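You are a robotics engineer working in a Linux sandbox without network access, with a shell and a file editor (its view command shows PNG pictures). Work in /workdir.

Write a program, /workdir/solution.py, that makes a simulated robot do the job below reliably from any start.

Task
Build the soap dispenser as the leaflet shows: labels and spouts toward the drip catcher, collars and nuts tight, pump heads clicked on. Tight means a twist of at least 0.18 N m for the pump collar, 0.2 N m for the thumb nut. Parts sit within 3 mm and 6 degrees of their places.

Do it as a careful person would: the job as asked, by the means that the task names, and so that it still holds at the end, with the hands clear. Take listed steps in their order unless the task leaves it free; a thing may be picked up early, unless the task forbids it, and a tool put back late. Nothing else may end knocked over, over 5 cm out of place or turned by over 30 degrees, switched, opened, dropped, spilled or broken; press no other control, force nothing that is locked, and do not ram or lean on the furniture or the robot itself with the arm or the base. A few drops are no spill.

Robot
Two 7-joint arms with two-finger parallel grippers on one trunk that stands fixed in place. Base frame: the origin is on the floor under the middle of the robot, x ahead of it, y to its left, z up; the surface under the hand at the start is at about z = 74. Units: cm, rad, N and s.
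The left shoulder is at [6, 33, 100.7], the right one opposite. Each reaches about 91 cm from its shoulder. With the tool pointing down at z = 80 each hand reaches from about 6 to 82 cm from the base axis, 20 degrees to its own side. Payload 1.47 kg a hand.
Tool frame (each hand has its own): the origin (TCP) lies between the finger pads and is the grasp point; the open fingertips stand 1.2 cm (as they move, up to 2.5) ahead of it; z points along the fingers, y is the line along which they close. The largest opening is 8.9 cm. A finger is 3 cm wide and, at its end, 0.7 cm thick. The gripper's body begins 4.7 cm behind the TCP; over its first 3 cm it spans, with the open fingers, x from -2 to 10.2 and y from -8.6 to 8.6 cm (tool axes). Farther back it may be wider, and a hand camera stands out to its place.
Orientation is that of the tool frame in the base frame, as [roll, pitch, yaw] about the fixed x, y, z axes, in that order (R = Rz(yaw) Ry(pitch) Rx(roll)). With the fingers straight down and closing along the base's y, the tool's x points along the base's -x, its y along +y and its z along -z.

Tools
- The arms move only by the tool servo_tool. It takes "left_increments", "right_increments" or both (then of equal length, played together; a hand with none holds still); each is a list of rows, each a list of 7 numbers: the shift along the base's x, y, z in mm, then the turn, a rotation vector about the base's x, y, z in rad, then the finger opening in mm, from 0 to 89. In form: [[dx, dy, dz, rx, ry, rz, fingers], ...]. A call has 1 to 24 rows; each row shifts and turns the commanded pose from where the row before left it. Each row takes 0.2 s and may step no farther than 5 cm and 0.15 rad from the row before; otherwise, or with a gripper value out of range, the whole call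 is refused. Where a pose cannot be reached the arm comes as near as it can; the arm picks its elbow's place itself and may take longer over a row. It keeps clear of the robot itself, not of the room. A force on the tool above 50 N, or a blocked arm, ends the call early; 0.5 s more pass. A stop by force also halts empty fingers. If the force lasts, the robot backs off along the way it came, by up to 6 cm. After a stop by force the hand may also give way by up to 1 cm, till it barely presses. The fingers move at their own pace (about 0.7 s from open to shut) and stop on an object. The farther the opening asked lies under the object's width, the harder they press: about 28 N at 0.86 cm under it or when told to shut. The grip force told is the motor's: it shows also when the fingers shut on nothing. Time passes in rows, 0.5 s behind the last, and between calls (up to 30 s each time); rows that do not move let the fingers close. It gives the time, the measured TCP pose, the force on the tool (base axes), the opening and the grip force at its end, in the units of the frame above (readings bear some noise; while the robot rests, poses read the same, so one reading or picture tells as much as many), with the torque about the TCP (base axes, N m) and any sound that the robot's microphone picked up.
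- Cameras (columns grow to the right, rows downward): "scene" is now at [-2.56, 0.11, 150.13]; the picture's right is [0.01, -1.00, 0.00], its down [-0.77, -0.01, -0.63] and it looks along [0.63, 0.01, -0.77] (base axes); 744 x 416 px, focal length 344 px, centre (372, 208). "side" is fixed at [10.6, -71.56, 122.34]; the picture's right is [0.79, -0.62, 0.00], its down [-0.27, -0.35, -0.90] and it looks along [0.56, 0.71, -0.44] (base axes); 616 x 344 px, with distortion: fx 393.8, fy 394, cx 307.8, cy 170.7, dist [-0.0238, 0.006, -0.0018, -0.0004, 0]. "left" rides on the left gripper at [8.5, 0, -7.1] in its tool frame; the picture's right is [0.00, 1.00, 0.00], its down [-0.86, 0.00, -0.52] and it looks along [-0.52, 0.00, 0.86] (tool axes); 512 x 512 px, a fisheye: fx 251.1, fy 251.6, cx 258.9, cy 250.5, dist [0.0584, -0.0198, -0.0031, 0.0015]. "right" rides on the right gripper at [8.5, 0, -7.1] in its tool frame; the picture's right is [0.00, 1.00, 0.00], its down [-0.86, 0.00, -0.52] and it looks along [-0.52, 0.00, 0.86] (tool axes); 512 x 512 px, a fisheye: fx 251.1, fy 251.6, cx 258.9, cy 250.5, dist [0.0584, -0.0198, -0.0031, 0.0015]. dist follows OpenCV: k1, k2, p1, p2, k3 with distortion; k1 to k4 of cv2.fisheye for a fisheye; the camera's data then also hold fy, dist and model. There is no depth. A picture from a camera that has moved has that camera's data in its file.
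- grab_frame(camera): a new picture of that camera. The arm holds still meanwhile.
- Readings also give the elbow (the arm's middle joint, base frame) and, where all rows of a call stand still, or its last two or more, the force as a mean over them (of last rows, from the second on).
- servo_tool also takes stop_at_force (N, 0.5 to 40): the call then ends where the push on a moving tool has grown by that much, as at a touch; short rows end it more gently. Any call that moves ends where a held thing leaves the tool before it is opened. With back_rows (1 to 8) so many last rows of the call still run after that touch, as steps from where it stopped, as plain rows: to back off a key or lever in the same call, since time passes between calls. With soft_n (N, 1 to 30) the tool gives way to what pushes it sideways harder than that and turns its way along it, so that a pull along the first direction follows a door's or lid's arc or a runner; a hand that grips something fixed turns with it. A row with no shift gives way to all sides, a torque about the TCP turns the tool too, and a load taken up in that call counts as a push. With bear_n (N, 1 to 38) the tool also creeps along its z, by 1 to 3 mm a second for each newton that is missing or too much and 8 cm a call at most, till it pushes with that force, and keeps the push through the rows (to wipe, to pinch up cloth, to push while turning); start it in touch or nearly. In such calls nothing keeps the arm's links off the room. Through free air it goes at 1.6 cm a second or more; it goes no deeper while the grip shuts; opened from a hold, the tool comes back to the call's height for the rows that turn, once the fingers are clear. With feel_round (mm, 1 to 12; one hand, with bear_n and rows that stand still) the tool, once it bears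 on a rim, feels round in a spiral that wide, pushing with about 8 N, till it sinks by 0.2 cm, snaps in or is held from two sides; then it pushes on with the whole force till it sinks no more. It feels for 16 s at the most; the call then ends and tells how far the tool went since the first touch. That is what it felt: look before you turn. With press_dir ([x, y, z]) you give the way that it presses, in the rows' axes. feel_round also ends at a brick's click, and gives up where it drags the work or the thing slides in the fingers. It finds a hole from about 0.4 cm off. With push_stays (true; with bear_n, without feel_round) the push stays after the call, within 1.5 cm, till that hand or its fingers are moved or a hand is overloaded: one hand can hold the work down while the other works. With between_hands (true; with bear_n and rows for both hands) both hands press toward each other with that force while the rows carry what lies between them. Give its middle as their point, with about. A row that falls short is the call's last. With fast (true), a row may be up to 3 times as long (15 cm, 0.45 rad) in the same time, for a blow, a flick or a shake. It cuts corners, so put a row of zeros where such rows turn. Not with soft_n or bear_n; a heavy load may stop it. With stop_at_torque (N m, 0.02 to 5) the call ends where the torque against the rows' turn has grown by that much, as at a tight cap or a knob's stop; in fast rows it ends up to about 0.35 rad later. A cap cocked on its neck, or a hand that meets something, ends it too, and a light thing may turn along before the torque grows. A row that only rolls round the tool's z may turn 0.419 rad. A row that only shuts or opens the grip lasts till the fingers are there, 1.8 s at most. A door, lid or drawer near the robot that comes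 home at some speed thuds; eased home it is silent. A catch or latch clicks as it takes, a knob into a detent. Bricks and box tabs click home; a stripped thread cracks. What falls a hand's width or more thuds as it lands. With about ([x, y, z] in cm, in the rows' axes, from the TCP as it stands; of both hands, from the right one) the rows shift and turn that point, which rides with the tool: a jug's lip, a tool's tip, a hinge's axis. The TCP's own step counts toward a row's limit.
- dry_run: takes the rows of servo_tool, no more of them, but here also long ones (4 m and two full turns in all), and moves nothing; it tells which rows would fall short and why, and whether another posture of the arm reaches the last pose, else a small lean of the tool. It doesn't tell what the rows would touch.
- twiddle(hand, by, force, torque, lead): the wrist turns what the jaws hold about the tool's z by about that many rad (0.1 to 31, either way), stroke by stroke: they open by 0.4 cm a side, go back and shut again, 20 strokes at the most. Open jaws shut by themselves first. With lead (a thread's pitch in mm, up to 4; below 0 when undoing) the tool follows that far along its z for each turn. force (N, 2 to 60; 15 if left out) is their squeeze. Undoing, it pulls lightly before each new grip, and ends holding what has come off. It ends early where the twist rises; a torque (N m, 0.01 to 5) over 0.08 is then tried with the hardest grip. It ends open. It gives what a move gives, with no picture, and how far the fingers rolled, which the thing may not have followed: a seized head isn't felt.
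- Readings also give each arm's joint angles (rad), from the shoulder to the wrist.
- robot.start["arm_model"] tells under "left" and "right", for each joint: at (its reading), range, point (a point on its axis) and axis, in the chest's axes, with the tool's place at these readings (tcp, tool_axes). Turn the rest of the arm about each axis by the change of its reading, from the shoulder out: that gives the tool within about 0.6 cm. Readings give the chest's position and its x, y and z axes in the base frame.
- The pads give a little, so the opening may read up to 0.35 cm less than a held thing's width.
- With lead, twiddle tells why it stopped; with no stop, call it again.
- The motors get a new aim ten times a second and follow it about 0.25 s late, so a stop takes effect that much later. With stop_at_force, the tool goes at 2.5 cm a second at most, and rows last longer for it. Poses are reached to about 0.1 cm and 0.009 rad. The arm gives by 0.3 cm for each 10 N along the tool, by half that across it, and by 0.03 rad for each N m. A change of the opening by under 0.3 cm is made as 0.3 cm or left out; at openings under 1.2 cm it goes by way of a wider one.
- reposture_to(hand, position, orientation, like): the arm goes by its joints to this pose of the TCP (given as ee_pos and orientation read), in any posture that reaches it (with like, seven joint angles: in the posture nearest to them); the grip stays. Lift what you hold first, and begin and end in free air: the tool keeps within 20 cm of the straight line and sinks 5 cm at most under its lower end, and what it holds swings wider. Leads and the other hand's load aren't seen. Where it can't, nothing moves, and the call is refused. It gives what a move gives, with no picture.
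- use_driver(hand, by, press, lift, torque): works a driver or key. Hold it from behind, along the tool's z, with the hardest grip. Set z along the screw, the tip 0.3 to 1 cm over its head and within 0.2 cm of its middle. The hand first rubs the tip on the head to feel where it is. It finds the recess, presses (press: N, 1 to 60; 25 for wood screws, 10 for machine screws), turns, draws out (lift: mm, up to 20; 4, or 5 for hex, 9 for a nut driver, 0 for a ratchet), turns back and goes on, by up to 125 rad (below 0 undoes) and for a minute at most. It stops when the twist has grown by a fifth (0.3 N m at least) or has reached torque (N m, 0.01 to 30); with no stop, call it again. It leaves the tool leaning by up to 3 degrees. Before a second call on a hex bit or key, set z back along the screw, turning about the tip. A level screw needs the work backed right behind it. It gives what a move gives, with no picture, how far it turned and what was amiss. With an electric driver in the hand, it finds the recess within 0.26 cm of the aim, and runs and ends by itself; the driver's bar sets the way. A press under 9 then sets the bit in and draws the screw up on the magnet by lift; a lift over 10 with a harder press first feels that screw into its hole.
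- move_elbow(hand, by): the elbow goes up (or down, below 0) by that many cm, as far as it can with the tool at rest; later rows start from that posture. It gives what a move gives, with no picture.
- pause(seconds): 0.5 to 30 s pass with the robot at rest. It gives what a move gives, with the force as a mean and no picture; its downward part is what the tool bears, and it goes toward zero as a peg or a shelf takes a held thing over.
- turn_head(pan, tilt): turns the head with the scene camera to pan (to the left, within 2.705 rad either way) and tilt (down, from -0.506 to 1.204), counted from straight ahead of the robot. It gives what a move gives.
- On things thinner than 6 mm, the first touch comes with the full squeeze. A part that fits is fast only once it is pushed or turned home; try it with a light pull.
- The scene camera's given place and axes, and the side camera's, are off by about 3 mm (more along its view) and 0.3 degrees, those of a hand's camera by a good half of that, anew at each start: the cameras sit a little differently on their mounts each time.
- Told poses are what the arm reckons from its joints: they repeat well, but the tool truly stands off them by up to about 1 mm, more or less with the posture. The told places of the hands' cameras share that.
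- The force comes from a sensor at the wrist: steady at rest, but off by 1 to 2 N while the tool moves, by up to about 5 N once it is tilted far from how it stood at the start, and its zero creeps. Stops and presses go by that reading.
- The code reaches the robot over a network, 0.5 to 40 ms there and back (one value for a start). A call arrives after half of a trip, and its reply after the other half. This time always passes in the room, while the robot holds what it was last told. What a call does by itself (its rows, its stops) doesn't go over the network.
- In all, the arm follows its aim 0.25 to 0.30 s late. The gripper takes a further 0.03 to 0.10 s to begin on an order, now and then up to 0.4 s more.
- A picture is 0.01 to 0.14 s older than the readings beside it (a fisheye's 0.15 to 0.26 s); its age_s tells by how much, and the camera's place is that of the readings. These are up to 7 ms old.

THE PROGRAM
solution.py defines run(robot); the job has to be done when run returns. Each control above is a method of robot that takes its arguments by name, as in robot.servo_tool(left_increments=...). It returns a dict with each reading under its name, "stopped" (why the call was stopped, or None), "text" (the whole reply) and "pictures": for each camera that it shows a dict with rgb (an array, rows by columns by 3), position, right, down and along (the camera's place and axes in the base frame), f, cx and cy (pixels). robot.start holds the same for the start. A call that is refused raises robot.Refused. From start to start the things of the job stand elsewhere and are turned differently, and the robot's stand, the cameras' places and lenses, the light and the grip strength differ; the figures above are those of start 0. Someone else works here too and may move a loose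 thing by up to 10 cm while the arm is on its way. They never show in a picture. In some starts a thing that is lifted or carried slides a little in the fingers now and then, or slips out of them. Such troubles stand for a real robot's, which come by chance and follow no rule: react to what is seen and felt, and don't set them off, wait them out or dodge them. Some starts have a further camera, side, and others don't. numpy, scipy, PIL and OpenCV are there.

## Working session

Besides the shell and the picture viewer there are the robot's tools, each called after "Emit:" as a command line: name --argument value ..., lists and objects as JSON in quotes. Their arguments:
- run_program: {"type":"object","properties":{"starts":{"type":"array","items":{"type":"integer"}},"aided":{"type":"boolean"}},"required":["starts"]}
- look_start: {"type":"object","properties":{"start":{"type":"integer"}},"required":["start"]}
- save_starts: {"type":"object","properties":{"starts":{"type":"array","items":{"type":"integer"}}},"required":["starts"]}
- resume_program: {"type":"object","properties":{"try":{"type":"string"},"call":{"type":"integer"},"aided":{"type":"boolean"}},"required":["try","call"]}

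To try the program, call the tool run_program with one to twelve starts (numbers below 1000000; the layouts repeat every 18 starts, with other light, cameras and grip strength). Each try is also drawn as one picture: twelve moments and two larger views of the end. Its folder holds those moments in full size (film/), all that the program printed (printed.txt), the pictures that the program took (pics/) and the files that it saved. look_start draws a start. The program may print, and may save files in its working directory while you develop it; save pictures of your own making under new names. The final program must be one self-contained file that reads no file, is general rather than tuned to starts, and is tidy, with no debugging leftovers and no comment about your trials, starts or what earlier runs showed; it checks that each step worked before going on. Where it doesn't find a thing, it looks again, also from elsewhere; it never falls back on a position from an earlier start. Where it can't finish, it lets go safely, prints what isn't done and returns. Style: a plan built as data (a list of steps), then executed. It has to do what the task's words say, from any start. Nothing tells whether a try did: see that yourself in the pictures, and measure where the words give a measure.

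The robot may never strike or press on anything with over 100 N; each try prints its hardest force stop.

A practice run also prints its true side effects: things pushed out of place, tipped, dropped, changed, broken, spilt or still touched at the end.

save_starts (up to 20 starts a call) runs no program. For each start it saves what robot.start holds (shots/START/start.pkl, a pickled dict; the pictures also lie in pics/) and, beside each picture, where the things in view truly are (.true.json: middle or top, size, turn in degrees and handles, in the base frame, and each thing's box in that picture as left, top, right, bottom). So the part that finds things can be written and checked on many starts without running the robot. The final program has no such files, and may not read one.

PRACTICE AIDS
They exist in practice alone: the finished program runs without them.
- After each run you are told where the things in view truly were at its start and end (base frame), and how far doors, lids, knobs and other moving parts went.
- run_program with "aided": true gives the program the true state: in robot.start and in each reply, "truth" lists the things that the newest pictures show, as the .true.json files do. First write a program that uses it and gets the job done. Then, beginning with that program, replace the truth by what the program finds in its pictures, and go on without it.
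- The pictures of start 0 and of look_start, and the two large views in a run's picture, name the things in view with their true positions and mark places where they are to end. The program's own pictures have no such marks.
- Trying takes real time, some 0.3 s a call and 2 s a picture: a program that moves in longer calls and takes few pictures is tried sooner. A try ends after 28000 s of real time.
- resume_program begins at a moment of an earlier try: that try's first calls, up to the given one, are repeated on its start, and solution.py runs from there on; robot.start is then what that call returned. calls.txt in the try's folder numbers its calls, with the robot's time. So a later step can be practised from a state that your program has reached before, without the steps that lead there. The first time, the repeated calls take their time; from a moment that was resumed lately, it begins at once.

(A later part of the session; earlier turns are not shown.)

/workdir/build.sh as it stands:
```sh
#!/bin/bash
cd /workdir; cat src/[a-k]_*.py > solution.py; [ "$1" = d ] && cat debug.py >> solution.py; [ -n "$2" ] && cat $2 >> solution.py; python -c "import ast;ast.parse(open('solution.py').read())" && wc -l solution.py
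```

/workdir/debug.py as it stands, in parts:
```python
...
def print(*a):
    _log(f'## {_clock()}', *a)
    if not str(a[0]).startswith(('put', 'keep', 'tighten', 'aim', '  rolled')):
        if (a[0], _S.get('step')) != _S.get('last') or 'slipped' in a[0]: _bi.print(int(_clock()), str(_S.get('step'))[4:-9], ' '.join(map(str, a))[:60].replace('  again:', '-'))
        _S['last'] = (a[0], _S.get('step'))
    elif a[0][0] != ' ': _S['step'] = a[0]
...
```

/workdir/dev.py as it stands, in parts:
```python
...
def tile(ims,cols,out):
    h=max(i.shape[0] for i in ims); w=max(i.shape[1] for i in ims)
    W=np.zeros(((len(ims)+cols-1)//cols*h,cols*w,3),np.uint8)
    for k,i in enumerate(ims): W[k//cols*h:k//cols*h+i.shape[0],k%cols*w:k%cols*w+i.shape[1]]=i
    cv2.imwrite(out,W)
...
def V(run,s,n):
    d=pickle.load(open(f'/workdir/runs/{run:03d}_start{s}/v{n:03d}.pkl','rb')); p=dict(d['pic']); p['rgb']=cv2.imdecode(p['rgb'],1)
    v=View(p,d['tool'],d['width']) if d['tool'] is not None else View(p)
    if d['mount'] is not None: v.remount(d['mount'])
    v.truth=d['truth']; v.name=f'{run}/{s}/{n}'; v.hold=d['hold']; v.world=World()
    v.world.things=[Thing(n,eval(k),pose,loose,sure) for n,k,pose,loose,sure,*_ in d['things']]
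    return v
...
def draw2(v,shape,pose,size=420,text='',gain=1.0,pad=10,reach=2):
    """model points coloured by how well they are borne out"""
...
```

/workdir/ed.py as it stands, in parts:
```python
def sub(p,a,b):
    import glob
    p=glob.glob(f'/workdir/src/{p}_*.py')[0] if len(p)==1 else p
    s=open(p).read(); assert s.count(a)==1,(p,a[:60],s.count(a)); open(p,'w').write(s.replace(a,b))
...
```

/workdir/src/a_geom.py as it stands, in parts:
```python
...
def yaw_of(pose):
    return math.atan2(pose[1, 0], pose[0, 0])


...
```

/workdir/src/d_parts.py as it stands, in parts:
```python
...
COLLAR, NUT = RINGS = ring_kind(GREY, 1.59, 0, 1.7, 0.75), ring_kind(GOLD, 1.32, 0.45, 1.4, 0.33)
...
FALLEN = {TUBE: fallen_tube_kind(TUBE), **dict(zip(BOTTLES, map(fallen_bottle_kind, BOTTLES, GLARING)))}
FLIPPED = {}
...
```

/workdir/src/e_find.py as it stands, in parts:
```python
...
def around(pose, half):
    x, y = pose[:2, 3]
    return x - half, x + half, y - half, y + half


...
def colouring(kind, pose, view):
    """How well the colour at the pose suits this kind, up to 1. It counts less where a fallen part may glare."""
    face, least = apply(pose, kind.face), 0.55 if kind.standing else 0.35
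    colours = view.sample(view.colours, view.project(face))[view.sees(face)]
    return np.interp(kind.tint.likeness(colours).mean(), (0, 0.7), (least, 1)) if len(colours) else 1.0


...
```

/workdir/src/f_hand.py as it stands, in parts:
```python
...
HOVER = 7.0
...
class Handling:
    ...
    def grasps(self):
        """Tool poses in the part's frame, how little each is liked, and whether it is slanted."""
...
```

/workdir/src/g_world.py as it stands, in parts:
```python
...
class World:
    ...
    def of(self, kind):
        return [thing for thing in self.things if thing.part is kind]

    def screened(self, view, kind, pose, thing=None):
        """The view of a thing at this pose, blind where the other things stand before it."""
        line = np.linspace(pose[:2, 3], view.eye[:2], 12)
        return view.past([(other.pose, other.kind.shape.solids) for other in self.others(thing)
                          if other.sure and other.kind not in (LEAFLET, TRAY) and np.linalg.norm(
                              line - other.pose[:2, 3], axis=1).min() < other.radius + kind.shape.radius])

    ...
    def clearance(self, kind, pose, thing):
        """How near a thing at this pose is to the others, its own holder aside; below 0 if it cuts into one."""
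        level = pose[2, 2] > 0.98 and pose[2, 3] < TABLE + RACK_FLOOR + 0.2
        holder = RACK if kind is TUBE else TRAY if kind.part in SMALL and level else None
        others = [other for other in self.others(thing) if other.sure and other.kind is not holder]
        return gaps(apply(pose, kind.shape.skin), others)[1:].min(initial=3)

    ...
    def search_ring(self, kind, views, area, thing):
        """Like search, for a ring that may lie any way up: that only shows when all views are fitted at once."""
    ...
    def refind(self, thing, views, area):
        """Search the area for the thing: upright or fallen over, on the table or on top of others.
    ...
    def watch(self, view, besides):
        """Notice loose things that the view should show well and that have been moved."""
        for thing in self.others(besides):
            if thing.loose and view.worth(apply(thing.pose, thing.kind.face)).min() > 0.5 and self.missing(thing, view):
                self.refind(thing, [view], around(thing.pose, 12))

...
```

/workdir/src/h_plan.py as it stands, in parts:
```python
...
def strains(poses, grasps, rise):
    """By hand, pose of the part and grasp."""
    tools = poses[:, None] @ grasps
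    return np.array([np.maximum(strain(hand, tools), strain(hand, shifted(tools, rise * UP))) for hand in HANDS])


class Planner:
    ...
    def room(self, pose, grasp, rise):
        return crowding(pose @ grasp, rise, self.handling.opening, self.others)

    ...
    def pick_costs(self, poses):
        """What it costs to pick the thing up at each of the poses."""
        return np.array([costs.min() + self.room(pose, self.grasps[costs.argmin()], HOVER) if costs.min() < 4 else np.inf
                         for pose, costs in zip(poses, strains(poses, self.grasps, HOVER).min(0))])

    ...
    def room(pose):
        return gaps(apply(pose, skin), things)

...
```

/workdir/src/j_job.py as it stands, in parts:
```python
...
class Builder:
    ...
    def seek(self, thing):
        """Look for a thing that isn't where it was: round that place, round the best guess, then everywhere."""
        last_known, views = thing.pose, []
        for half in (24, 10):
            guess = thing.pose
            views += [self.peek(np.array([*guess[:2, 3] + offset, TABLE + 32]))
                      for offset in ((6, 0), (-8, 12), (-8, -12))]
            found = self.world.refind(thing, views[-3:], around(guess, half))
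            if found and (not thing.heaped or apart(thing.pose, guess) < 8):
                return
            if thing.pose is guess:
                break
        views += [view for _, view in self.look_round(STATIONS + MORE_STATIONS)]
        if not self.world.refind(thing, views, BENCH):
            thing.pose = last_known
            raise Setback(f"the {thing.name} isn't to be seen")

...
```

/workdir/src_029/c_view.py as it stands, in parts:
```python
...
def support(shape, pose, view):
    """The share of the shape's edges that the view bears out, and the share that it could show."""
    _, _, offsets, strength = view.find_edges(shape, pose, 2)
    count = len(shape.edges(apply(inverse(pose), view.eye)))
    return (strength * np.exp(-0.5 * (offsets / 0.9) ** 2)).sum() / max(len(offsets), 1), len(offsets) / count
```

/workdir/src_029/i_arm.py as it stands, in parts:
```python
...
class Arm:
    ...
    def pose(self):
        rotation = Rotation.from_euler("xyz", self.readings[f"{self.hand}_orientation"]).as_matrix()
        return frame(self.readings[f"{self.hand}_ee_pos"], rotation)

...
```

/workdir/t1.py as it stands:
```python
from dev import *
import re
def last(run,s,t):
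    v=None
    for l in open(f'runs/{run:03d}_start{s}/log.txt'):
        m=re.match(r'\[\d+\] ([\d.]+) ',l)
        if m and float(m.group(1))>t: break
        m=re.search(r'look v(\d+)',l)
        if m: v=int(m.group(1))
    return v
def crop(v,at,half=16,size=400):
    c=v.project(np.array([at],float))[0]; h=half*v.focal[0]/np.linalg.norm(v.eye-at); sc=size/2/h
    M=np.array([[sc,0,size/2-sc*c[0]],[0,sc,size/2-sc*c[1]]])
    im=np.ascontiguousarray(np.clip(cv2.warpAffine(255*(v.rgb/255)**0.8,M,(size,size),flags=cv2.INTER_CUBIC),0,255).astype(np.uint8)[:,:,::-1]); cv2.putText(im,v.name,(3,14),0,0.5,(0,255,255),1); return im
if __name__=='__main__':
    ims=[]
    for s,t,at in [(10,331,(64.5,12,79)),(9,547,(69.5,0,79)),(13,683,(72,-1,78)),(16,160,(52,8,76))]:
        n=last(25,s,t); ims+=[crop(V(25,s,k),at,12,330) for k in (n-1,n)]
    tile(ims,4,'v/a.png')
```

```bash
cd /workdir && cat > t7.py <<'E'
from t1 import *
ims=[]
for ns in ((147,148,149),(153,154,155)):
    vs=[V(31,8,n) for n in ns]; w=vs[-1].world; th=min(w.of(NUT),key=lambda t:math.dist(t.pose[:2,3],(39,3)))
    for k in (NUT,FALLEN[NUT],FLIPPED[NUT]):
        r=w.search_ring(k,vs,around(th.pose,4),th); print([(round(m,2),p[:3,3].round(1),round(w.clearance(k,p,th),1)) for m,p in r[:1]])
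    p=r[0][1]; print([np.round(support(k.shape,p,w.screened(v,k,p,th)),2) for v in vs],[colouring(k,p,v) for v in vs])
    ims+=[draw2(v,k.shape,p,330,pad=25) for v in vs]
print([(t.name,t.pose[:3,3].round(1),round(math.degrees(yaw_of(t.pose))),t.sure) for t in w.things if t.name in('drip catcher',)])
tile(ims,3,'v/a.png')
E
python t7.py 2>&1 | tail -12 | cut -c1-250
```

```text
[]
[(np.float64(0.11), array([37.5,  3.9, 74. ]), np.float64(0.1))]
[]
Traceback (most recent call last):
  File "/workdir/t7.py", line 7, in <module>
    p=r[0][1]; print([np.round(support(k.shape,p,w.screened(v,k,p,th)),2) for v in vs],[colouring(k,p,v) for v in vs])
      ~^^^
IndexError: list index out of range
```

View /workdir/v/a.png

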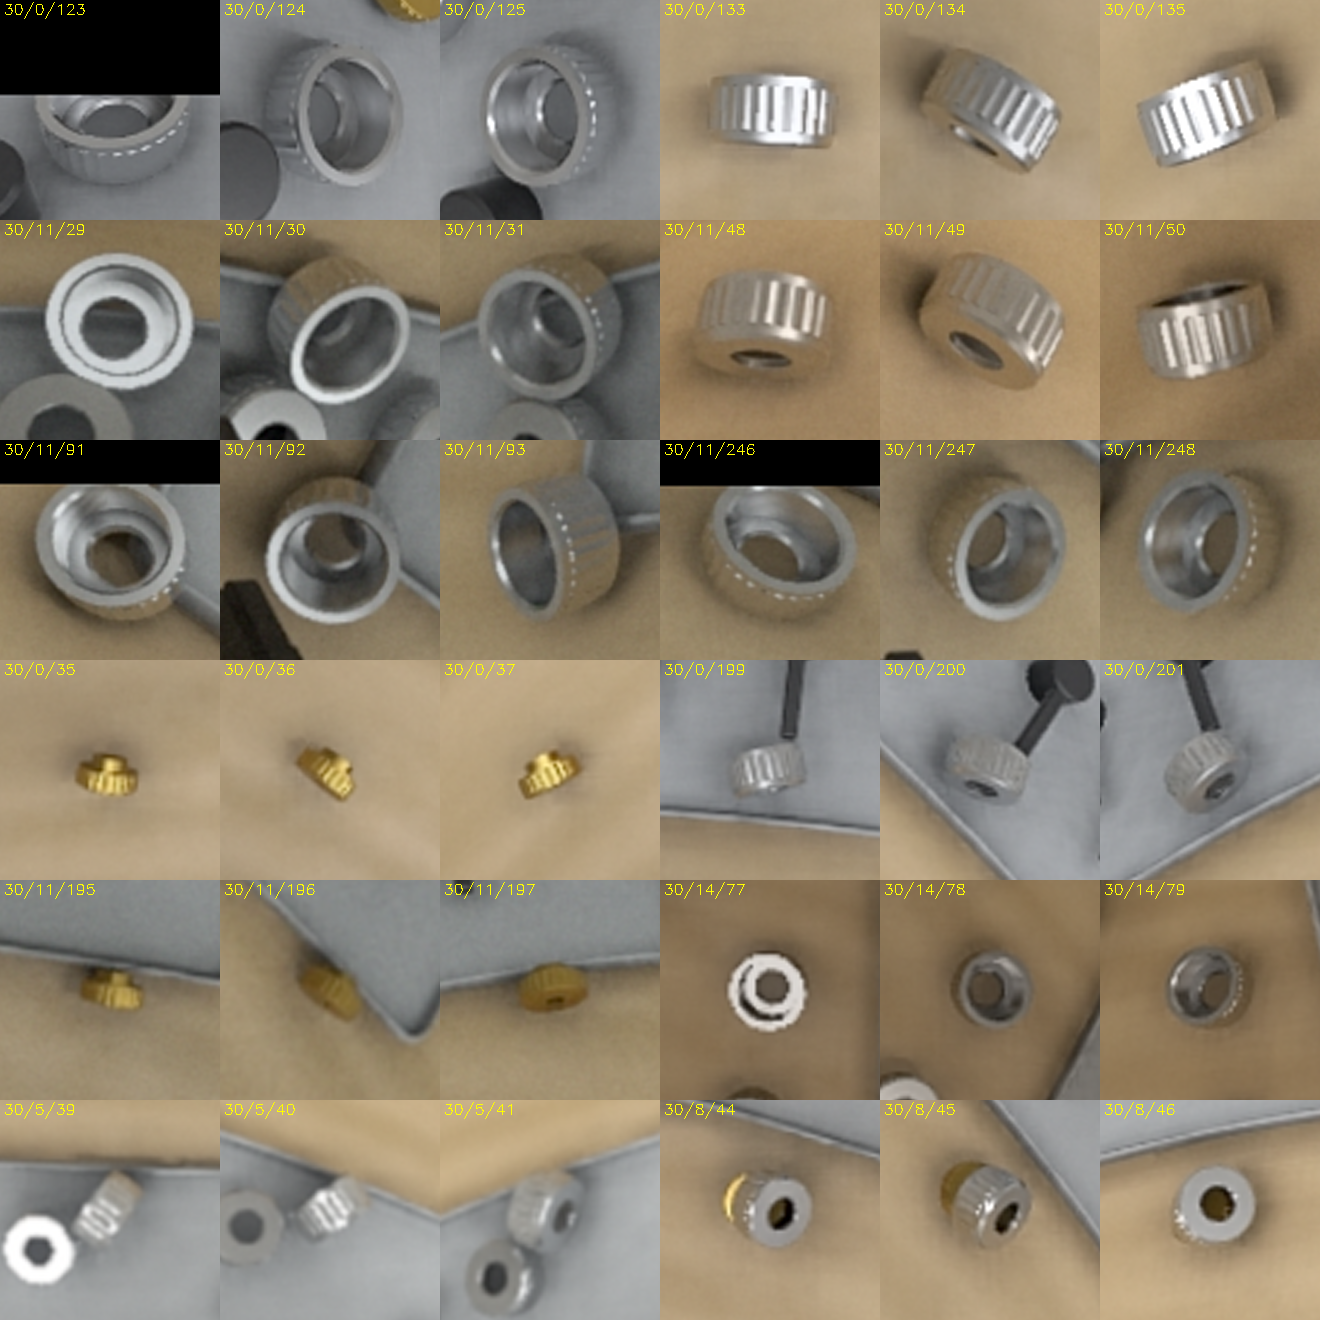

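```bash
cd /workdir && cat > t7.py <<'E'
from t1 import *
for n in (141,149,155):
    v=V(31,8,n); w=v.world
    print([(t.name,t.pose[:3,3].round(1),round(math.degrees(yaw_of(t.pose))),t.sure) for t in w.things if t.name in('drip catcher',)], [(x['centre'],x.get('turn_deg',x.get('turned'))) for x in v.truth if x['name']=='drip catcher'])
E
python t7.py 2>&1 | tail -12 | cut -c1-250; grep -n "catcher" runs/031_start8/log.txt | cut -c1-160 | head
```

```text
[('drip catcher', array([41.2,  9.8, 74. ]), 174, True)] [([43.7, 15.8, 74.8], None)]
[('drip catcher', array([41.2,  9.8, 74. ]), 174, True)] [([43.7, 15.8, 74.8], None)]
[('drip catcher', array([41.2,  9.8, 74. ]), 174, True)] [([43.7, 15.8, 74.8], None)]
41:   discover drip catcher True 1.9s (41.23,9.77,74.00 y173.6 t0.0)
```

```bash
cd /workdir && python - <<'E'
from ed import *
sub('j','''            found = self.world.refind(thing, views[-3:], around(guess, half))
''','''            for view in views[-3:]:
                self.world.watch(view, thing)
            found = self.world.refind(thing, views[-3:], around(guess, half))
''')
sub('h','''        return np.array([costs.min() + self.room(pose, self.grasps[costs.argmin()], HOVER) if costs.min() < 4 else np.inf
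                         for pose, costs in zip(poses, strains(poses, self.grasps, HOVER).min(0))])''','''        costs = strains(poses, self.grasps, HOVER).min(0)
        return np.array([cost + self.room(pose, self.grasps[grasp], HOVER) if cost < 4 else np.inf
                         for pose, cost, grasp in zip(poses, costs.min(1), costs.argmin(1))])''')
E
awk 'length>120{print FILENAME": "FNR}' src/*.py; cat src/a_geom.py src/d_parts.py src/i_arm.py
```

```text
import copy
import math
from contextlib import suppress
from dataclasses import dataclass, field, replace
from functools import cache, cached_property, partial
from itertools import product

import cv2
import numpy as np
from scipy.ndimage import binary_closing, binary_fill_holes, gaussian_filter
from scipy.spatial.transform import Rotation

rad = math.radians
UP = np.array([0.0, 0.0, 1.0])
TABLE = 74.0
BENCH = (22.0, 102.0, -72.0, 72.0)


# ---------------------------------------------------------------- frames

def turn(vector):
    return Rotation.from_rotvec(vector).as_matrix()


def turn_between(new, old):
    return Rotation.from_matrix(new[:3, :3] @ old[:3, :3].T).as_rotvec()


def frame(position, rotation):
    out = np.eye(4)
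    out[:3, :3], out[:3, 3] = rotation, position
    return out


def upright(x, y, z, yaw=0.0):
    return frame((x, y, z), turn(UP * yaw))


def apply(pose, points):
    return np.asarray(points, float) @ pose[:3, :3].T + pose[:3, 3]


def inverse(pose):
    return np.linalg.inv(pose)


def moved(pose, twist):
    """The pose shifted by twist[:3] and turned about its own origin by twist[3:]."""
    return frame(pose[:3, 3] + twist[:3], turn(twist[3:]) @ pose[:3, :3])


def jolts(twists, centre):
    """For each twist, the move that shifts by its first half and turns about the centre by its second."""
    out = np.tile(np.eye(4), twists.shape[:-1] + (1, 1))
    out[..., :3, :3] = turn(twists[..., 3:].reshape(-1, 3)).reshape(twists.shape[:-1] + (3, 3))
    out[..., :3, 3] = twists[..., :3] + centre - out[..., :3, :3] @ centre
    return out


def shifted(poses, shift):
    out = np.array(poses)
    out[..., :3, 3] += shift
    return out


def yaw_of(pose):
    return math.atan2(pose[1, 0], pose[0, 0])


def heading(angle):
    return np.array([math.cos(angle), math.sin(angle), 0.0])


def bearing(vector):
    return math.atan2(vector[1], vector[0])


def wrap(angle, period=2 * math.pi):
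    return (angle + period / 2) % period - period / 2


def apart(a, b):
    """The level distance between two poses."""
    return math.hypot(*(a[:2, 3] - b[:2, 3]))


# ---------------------------------------------------------------- the things of the job (cm)

TRAY_FLOOR = 0.4
RACK_FLOOR = 0.6
PITCH = 7.0
POST_Y = 12.5
WELL_X = -6.1
POCKET_FLOOR = 1.2


@dataclass(frozen=True)
class Tint:
    """Ranges of brightness, redness and blueness, as logs against the table's wood."""
    light: tuple
    red: tuple = (-0.21, -0.12)
    blue: tuple = (0.2, 0.38)

    def likeness(self, colours):
        low, high = np.array([self.light, self.red, self.blue]).T
        excess = np.maximum(np.maximum(low - colours, colours - high), 0) / (0.2, 0.05, 0.07)
        return np.exp(-(excess ** 2).sum(-1))


BROWN = Tint((-1.3, -0.55), (0.25, 0.45), (-0.45, -0.05))
CREAM = Tint((0.0, 0.5), (-0.14, -0.09), (0.1, 0.19))
GREEN = Tint((-1.1, -0.1), (-0.7, -0.35), (-0.1, 0.15))
GLARING = (Tint((-1.5, 0.1), (0.12, 0.5), (-0.5, 0.05)), replace(CREAM, light=(-0.4, 0.7)),     # the same, lying
           Tint((-1.5, 0.2), (-0.8, -0.29), (-0.1, 0.25)))
GOLD = Tint((-1.1, 0.7), (-0.2, 0.12), (-0.9, -0.2))
PALE = Tint((-0.05, 0.9))
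GREY = Tint((-0.8, 0.9))
DARK = Tint((-1.8, -0.15), blue=(0.2, 0.45))


@dataclass(frozen=True, eq=False)
class Kind:
    """What a thing looks like. Face and beside are points on its top and just off it."""
    shape: Shape
    tint: Tint
    face: np.ndarray
    beside: np.ndarray
    period: float
    cell: float = 0.3
    standing: "Kind" = None    # for a part that has fallen over, its kind when upright

    @property
    def part(self):
        return self.standing or self

    @property
    def attitude(self):
        return self.shape.attitude if self.standing else np.eye(4)

    @property
    def twists(self):
        return np.eye(6)[[0, 1, 5] if self.period else [0, 1]]


def spots(z, *prisms):
    return np.vstack([prism.rim(z)[:, :3] for prism in prisms])


def base_kind():
    pockets = [block(2.77, 2.77, 0, 3.2, 0, k * PITCH) for k in (-1, 0, 1)]
    plate = block(6.25, 14.5, 0, POCKET_FLOOR, -2.75)
    well, wall = block(2.1, 10.1, 0, 1.8, WELL_X), block(2.5, 10.55, 0, 1.8, WELL_X)
    posts = [cylinder(radius, 0, top, 0, y) for y in (-POST_Y, POST_Y)
             for radius, top in ((0.7, 10.55), (0.3, 12.65))]
    shape = Shape((block(3.2, 10.2, 0, 3.2), plate, wall, *posts),
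                  (*(pocket.rim(3.2, -1) for pocket in pockets), well.rim(1.8, -1), wall.rim(1.8, 1),
                   plate.rim(POCKET_FLOOR, -1)))
    face = spots(POCKET_FLOOR, block(1, 9, 0, 0, WELL_X), *(block(5, 0.8, 0, 0, -2.75, y) for y in (-13, 13)))
    return Kind(shape, DARK, face, spots(POCKET_FLOOR, block(8, 16, 0, 0, -2.75)), 2 * math.pi)


def leaflet_kind():
    """An A3 sheet that leans back by 30 degrees on its stand."""
    sheet, slope = block(14.9, 21.0, 0, 0, 14.9).rim(0, 1), turn((0, -rad(60), 0))
    rim = np.column_stack([sheet[:, :3] @ slope.T + 0.55 * UP, sheet[:, 3:6] @ slope.T, sheet[:, 6]])
    stairs = [block((20 - front) / 2, 21.3, 0, (front + 2) * math.sqrt(3), (20 + front) / 2)
              for front in np.arange(-0.5, 14, 1.5)]
    beside = block(0.4, 20, 0, 0, -1.2), block(1, 0.5, 0, 0, 1, -23), block(1, 0.5, 0, 0, 1, 23)
    return Kind(Shape(tuple(stairs), (rim,), opaque=False), PALE,
                spots(0.55, block(0.4, 20, 0, 0, 1.2)), spots(0.55, *beside), 2 * math.pi)


def tray_kind():
    walls = [block(0.15, 13, 0, 1.4, x) for x in (-9.85, 9.85)]
    walls += [block(10, 0.15, 0, 1.4, 0, y) for y in (-12.85, 12.85)]
    shape = Shape((block(10, 13, 0, TRAY_FLOOR), *walls), (Prism(9.72, 12.72, 1, 0, 0).rim(1.4, -1),))
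    return Kind(shape, GREY, spots(1, block(9, 12, 0, 0)), spots(1, block(11, 14, 0, 0)), math.pi)


def rack_kind():
    """The tubes' rack is never searched for: it stands where they do."""
    shape = Shape((block(1.6, 8.0, 0, 5.3), block(3.1, 8.3, 0, 0.6)), ())
    return Kind(shape, BROWN, np.zeros((0, 3)), np.zeros((0, 3)), math.pi)


def bottle_kind(tint):
    body, neck = Pebble(2.67, 2.67, 0.38, 0.12, 9.2), cylinder(1.25, 9.2, 10.95)
    rims = neck.rim(10.95), cylinder(0.63, 0, 0).rim(10.95, -1)
    return Kind(Shape((body, neck), rims, (0, 1), soft_rims=(body.rim(9.0),)), tint,
                spots(9.2, block(2.1, 2.1, 0, 0)), spots(9.2, block(3.5, 3.5, 0, 0)), math.pi / 2)


def tube_kind():
    stem, body, flange = cylinder(0.4, 11.3, 13.5), cylinder(0.7, 9.8, 11.3), cylinder(1.22, 9.5, 9.8)
    shape = Shape((stem, body, flange, cylinder(0.58, 6.7, 9.5), cylinder(0.28, 0, 6.7)),
                  (stem.rim(13.5), body.rim(11.3), flange.rim(9.8)), (0, 1, 3))
    return Kind(shape, PALE, spots(9.8, cylinder(0.9, 0, 0)), spots(9.8, cylinder(1.8, 0, 0)), 0, 0.15)


def ring_kind(tint, radius, foot, top, hole):
    ring = cylinder(radius, foot, top)
    shape = Shape((ring, cylinder(hole + 0.3, 0, top)),
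                  (ring.rim(top), ring.rim(foot), cylinder(hole, 0, 0).rim(top)), (0,))
    return Kind(shape, tint, spots(top, cylinder((radius + hole) / 2, 0, 0)),
                spots(top, cylinder(radius + 0.6, 0, 0)), 0, 0.15)


def head_kind():
    cap, spout = cylinder(1.18, 0, 2.1), block(2.0, 0.35, 1.55, 2.0, -3.2)
    shape = Shape((cap, spout), (cap.rim(2.1), cap.rim(0), spout.rim(2.0), spout.rim(1.55)), (0,))
    return Kind(shape, DARK, spots(2.0, cylinder(0.7, 0, 0), block(1.7, 0.1, 0, 0, -3.2)),
                spots(2.0, block(3.9, 1.8, 0, 0, -2)), 2 * math.pi, 0.15)


def bar_kind():
    plate = block(2.5, 14.0, 0, 0.9)
    holes = [cylinder(1.76, 0, 0, 0, k * PITCH) for k in (-1, 0, 1)]
    holes += [cylinder(0.34, 0, 0, 0, y) for y in (-POST_Y, POST_Y)]
    shape = Shape((plate,), (plate.rim(0.9), plate.rim(0), *(hole.rim(0.9) for hole in holes)))
    return Kind(shape, GREY, spots(0.9, *(block(1.6, 0.8, 0, 0, 0, y) for y in (-10.5, -3.5, 3.5, 10.5))),
                spots(0.9, block(3.4, 14.9, 0, 0)), math.pi)


def catcher_kind():
    dish = block(2.0, 10.0, 0, 1.6)
    shape = Shape((dish,), (dish.rim(1.6, 1), dish.rim(0), block(1.74, 9.75, 0, 0).rim(1.6, -1)))
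    return Kind(shape, PALE, spots(1.6, block(0.8, 8.8, 0, 0)), spots(1.6, block(3.0, 11.0, 0, 0)), math.pi)


def fallen_bottle_kind(bottle, tint):
    shape = tipped(bottle.shape, frame((-4.66, 0, 2.67), turn((0, rad(90), 0))))
    face = spots(5.34, block(0.8, 2, 0, 0, -3.2), block(0.2, 2, 0, 0, 3.8))
    return Kind(shape, tint, face, spots(5.34, block(5.4, 3.5, 0, 0)), 2 * math.pi, standing=bottle)


def fallen_tube_kind(tube):
    """It rests on its tip and its flange."""
    shape = tipped(replace(tube.shape, outlined=(0, 1, 3, 4)), frame((-6.7, 0, 0.28), turn((0, rad(84.4), 0))))
    return Kind(shape, PALE, spots(1.0, block(3, 0.2, 0, 0, 3.3)), spots(1.0, block(7.5, 1.7, 0, 0)),
                2 * math.pi, 0.2, tube)


def tipped_ring_kinds(ring, bore, hub=None):
    """A ring on its side, and upside down. The bore and the hub are the radii that show at its foot."""
    body = ring.shape.solids[0]
    radius, length = body.corner, body.top - body.foot
    shape = replace(ring.shape, rims=(*ring.shape.rims, cylinder(bore, 0, 0).rim(0)))
    if hub:
        hub = cylinder(hub, 0, body.foot)
        shape = Shape((body, hub), (*shape.rims, hub.rim(0), hub.rim(body.foot)), (0, 1))
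    side = tipped(shape, frame((length / 2 - body.top, 0, radius), turn((0, rad(90), 0))))
    flipped = tipped(shape, frame(body.top * UP, turn((0, math.pi, 0))))
    return (Kind(side, ring.tint, spots(radius + 0.65, block(length / 4, radius / 2, 0, 0)),
                 spots(radius + 0.65, block(length / 2 + 1, radius + 0.6, 0, 0)), 2 * math.pi, 0.15, ring),
            replace(ring, shape=flipped, standing=ring))


BASE, LEAFLET, TRAY, RACK = base_kind(), leaflet_kind(), tray_kind(), rack_kind()
SHAMPOO, CONDITIONER, BODY_WASH = BOTTLES = tuple(map(bottle_kind, (BROWN, CREAM, GREEN)))
CATCHER, TUBE, BAR, HEAD = catcher_kind(), tube_kind(), bar_kind(), head_kind()
COLLAR, NUT = RINGS = ring_kind(GREY, 1.59, 0, 1.7, 0.75), ring_kind(GOLD, 1.32, 0.45, 1.4, 0.33)
SMALL = (COLLAR, NUT, HEAD)
FALLEN = {TUBE: fallen_tube_kind(TUBE), **dict(zip(BOTTLES, map(fallen_bottle_kind, BOTTLES, GLARING)))}
FLIPPED = {}
FALLEN[COLLAR], FLIPPED[COLLAR] = tipped_ring_kinds(COLLAR, 1.3)
FALLEN[NUT], FLIPPED[NUT] = tipped_ring_kinds(NUT, 0.33, 0.66)


# ---------------------------------------------------------------- moving the arms

class Setback(Exception):
    """Something didn't go as meant; the step may be tried again."""


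class Dropped(Setback):
    pass


class FellShort(Setback):
    pass


class Arm:
    def __init__(self, robot, hand, readings):
        self.robot, self.hand, self.readings = robot, hand, readings
        self.mount = np.eye(4)
        self.aim, self.opening = self.pose, min(self.width, WIDE_OPEN)

    @property
    def pose(self):
        rotation = Rotation.from_euler("xyz", self.readings[f"{self.hand}_orientation"]).as_matrix()
        return frame(self.readings[f"{self.hand}_ee_pos"], rotation)

    @property
    def width(self):
        return self.readings[f"{self.hand}_grip_width"]

    @property
    def joints(self):
        return self.readings[f"{self.hand}_joint angles"]

    @property
    def state(self):
        return tool_state(self.aim, outward(self.hand, self.aim[:3, 3]) + SIDE[self.hand] * self.joints[6])

    @property
    def wound_up(self):
        """Whether the upper arm or the forearm has rolled far, which soon runs a joint to its end."""
        return abs(self.joints[2]) > 1.0 or abs(self.joints[4]) > 1.3

    def note(self, reply):
        self.readings.update({key: value for key, value in reply.items() if key != "pictures"})
        return reply

    def play(self, poses, **options):
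        """Play one row for each pose. Tells whether a touch that was asked for ended them."""
        self.heard = ""
        while poses:
            batch, poses = poses[:24], poses[24:]
            rows = [[*map(float, 10 * (new[:3, 3] - old[:3, 3])), *map(float, turn_between(new, old)),
                     10.0 * self.opening] for old, new in zip([self.aim, *batch], batch)]
            reply = self.note(self.robot.servo_tool(**{f"{self.hand}_increments": rows}, **options))
            self.heard += str(reply.get("heard", ""))
            short = "out of reach" in reply["text"]
            self.aim = self.pose if reply["stopped"] or short or "bear_n" in options else batch[-1]
            why = reply["stopped"] or ""
            if "left the tool" in why:
                raise Dropped("it slipped out of the fingers")
            if "as much as was asked" in why or ("feel_round" in options and "its limit" not in why):
                return True
            if why:
                raise Setback(why)
            if short:
                raise FellShort("the arm fell short")
        return False

    def follow(self, states, pace=3.5):
        """Go straight from each tool state to the next, easing in and out, and come to rest."""
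        poses, state = [], self.state
        for end in states:
            span = max(np.linalg.norm(end[:3] - state[:3]) / pace, np.abs(end[3:] - state[3:]).sum() / 0.13)
            if span > 1e-3:
                steps = np.ones(math.ceil(span) + 1)
                steps[[0, -1]] = 0.5
                poses += [in_reach(self.hand, tool_pose(state + share * (end - state)))
                          for share in np.cumsum(steps) / steps.sum()]
                poses.append(poses[-1])
            state = end
        poses += 2 * (poses[-1:] or [self.aim])
        self.play(subdivided(self.aim, poses))
        off = np.linalg.norm(self.pose[:3, 3] - self.aim[:3, 3])
        self.aim = blend(self.aim, self.pose, np.interp(off, (0.08, 0.2), (0.35, 1)))

    def glide(self, *poses, pace=2.5):
        self.follow([tool_state(pose, self.state[3]) for pose in poses], pace)

    def rise(self, height, pace=2.5):
        self.glide(shifted(self.aim, height * UP), pace=pace)

    def lower(self, goal, force, beyond=0.0):
        """Go gently to the goal and so far beyond, unless touching. Gives how far over the goal it ended."""
        way = max(self.aim[2, 3] - goal[2, 3], 0.1)
        left = np.r_[np.arange(way - 0.5, 2.7, -0.5), np.arange(min(way, 2.7), -beyond, -0.15), -beyond]
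        self.play([shifted(blend(goal, self.aim, max(z, 0) / way), min(z, 0) * UP) for z in left],
                  stop_at_force=force)
        return self.pose[2, 3] - goal[2, 3]

    def pull(self, height, force):
        """Go gently up; tells whether something held the hand back."""
        return self.play([shifted(self.aim, z * UP) for z in np.linspace(0, height, math.ceil(height / 0.4) + 1)[1:]],
                         stop_at_force=force)

    def press(self, force, rows=6, **options):
        self.play([self.aim] * rows, bear_n=force, press_dir=[0, 0, -1], **options)

    def unwind(self, pose):
        """Go by the joints to a pose that heads straight ahead, in the arm's plainest posture."""
        way = -SIDE[self.hand] * outward(self.hand, pose[:3, 3])
        with suppress(self.robot.Refused):
            self.note(self.robot.reposture_to(
                hand=self.hand, position=pose[:3, 3].tolist(), like=[way, 0.2, 0.0, 1.7, 0.0, 1.0, way],
                orientation=Rotation.from_matrix(pose[:3, :3]).as_euler("xyz").tolist()))
        self.aim = self.pose

    def grip(self, opening):
        self.opening = opening
        self.play([self.aim] * 3)

    def twiddle(self, **options):
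        """Gives how far the fingers rolled and why they stopped."""
        reply = self.note(self.robot.twiddle(hand=self.hand, **options))
        self.aim, self.opening = self.pose, self.width
        return float(reply.get("fingers rolled", 0)), reply["stopped"] or ""

    def look(self):
        picture = self.robot.grab_frame(camera=self.hand)["pictures"][self.hand]
        return View(picture, self.pose, self.width).remount(self.mount)


def blend(first, second, share):
    return moved(first, share * np.r_[second[:3, 3] - first[:3, 3], turn_between(second, first)])


def subdivided(start, poses):
    """The poses, with more between them wherever a step is too long for one row."""
    out = []
    for old, new in zip([start, *poses], poses):
        count = math.ceil(max(np.linalg.norm(new[:3, 3] - old[:3, 3]) / 4.8,
                              np.linalg.norm(turn_between(new, old)) / 0.145, 1))
        out += [blend(old, new, k / count) for k in range(1, count)] + [new]
    return out
```

```bash
cd /workdir && ./build.sh d
```

```text
2221 solution.py
```

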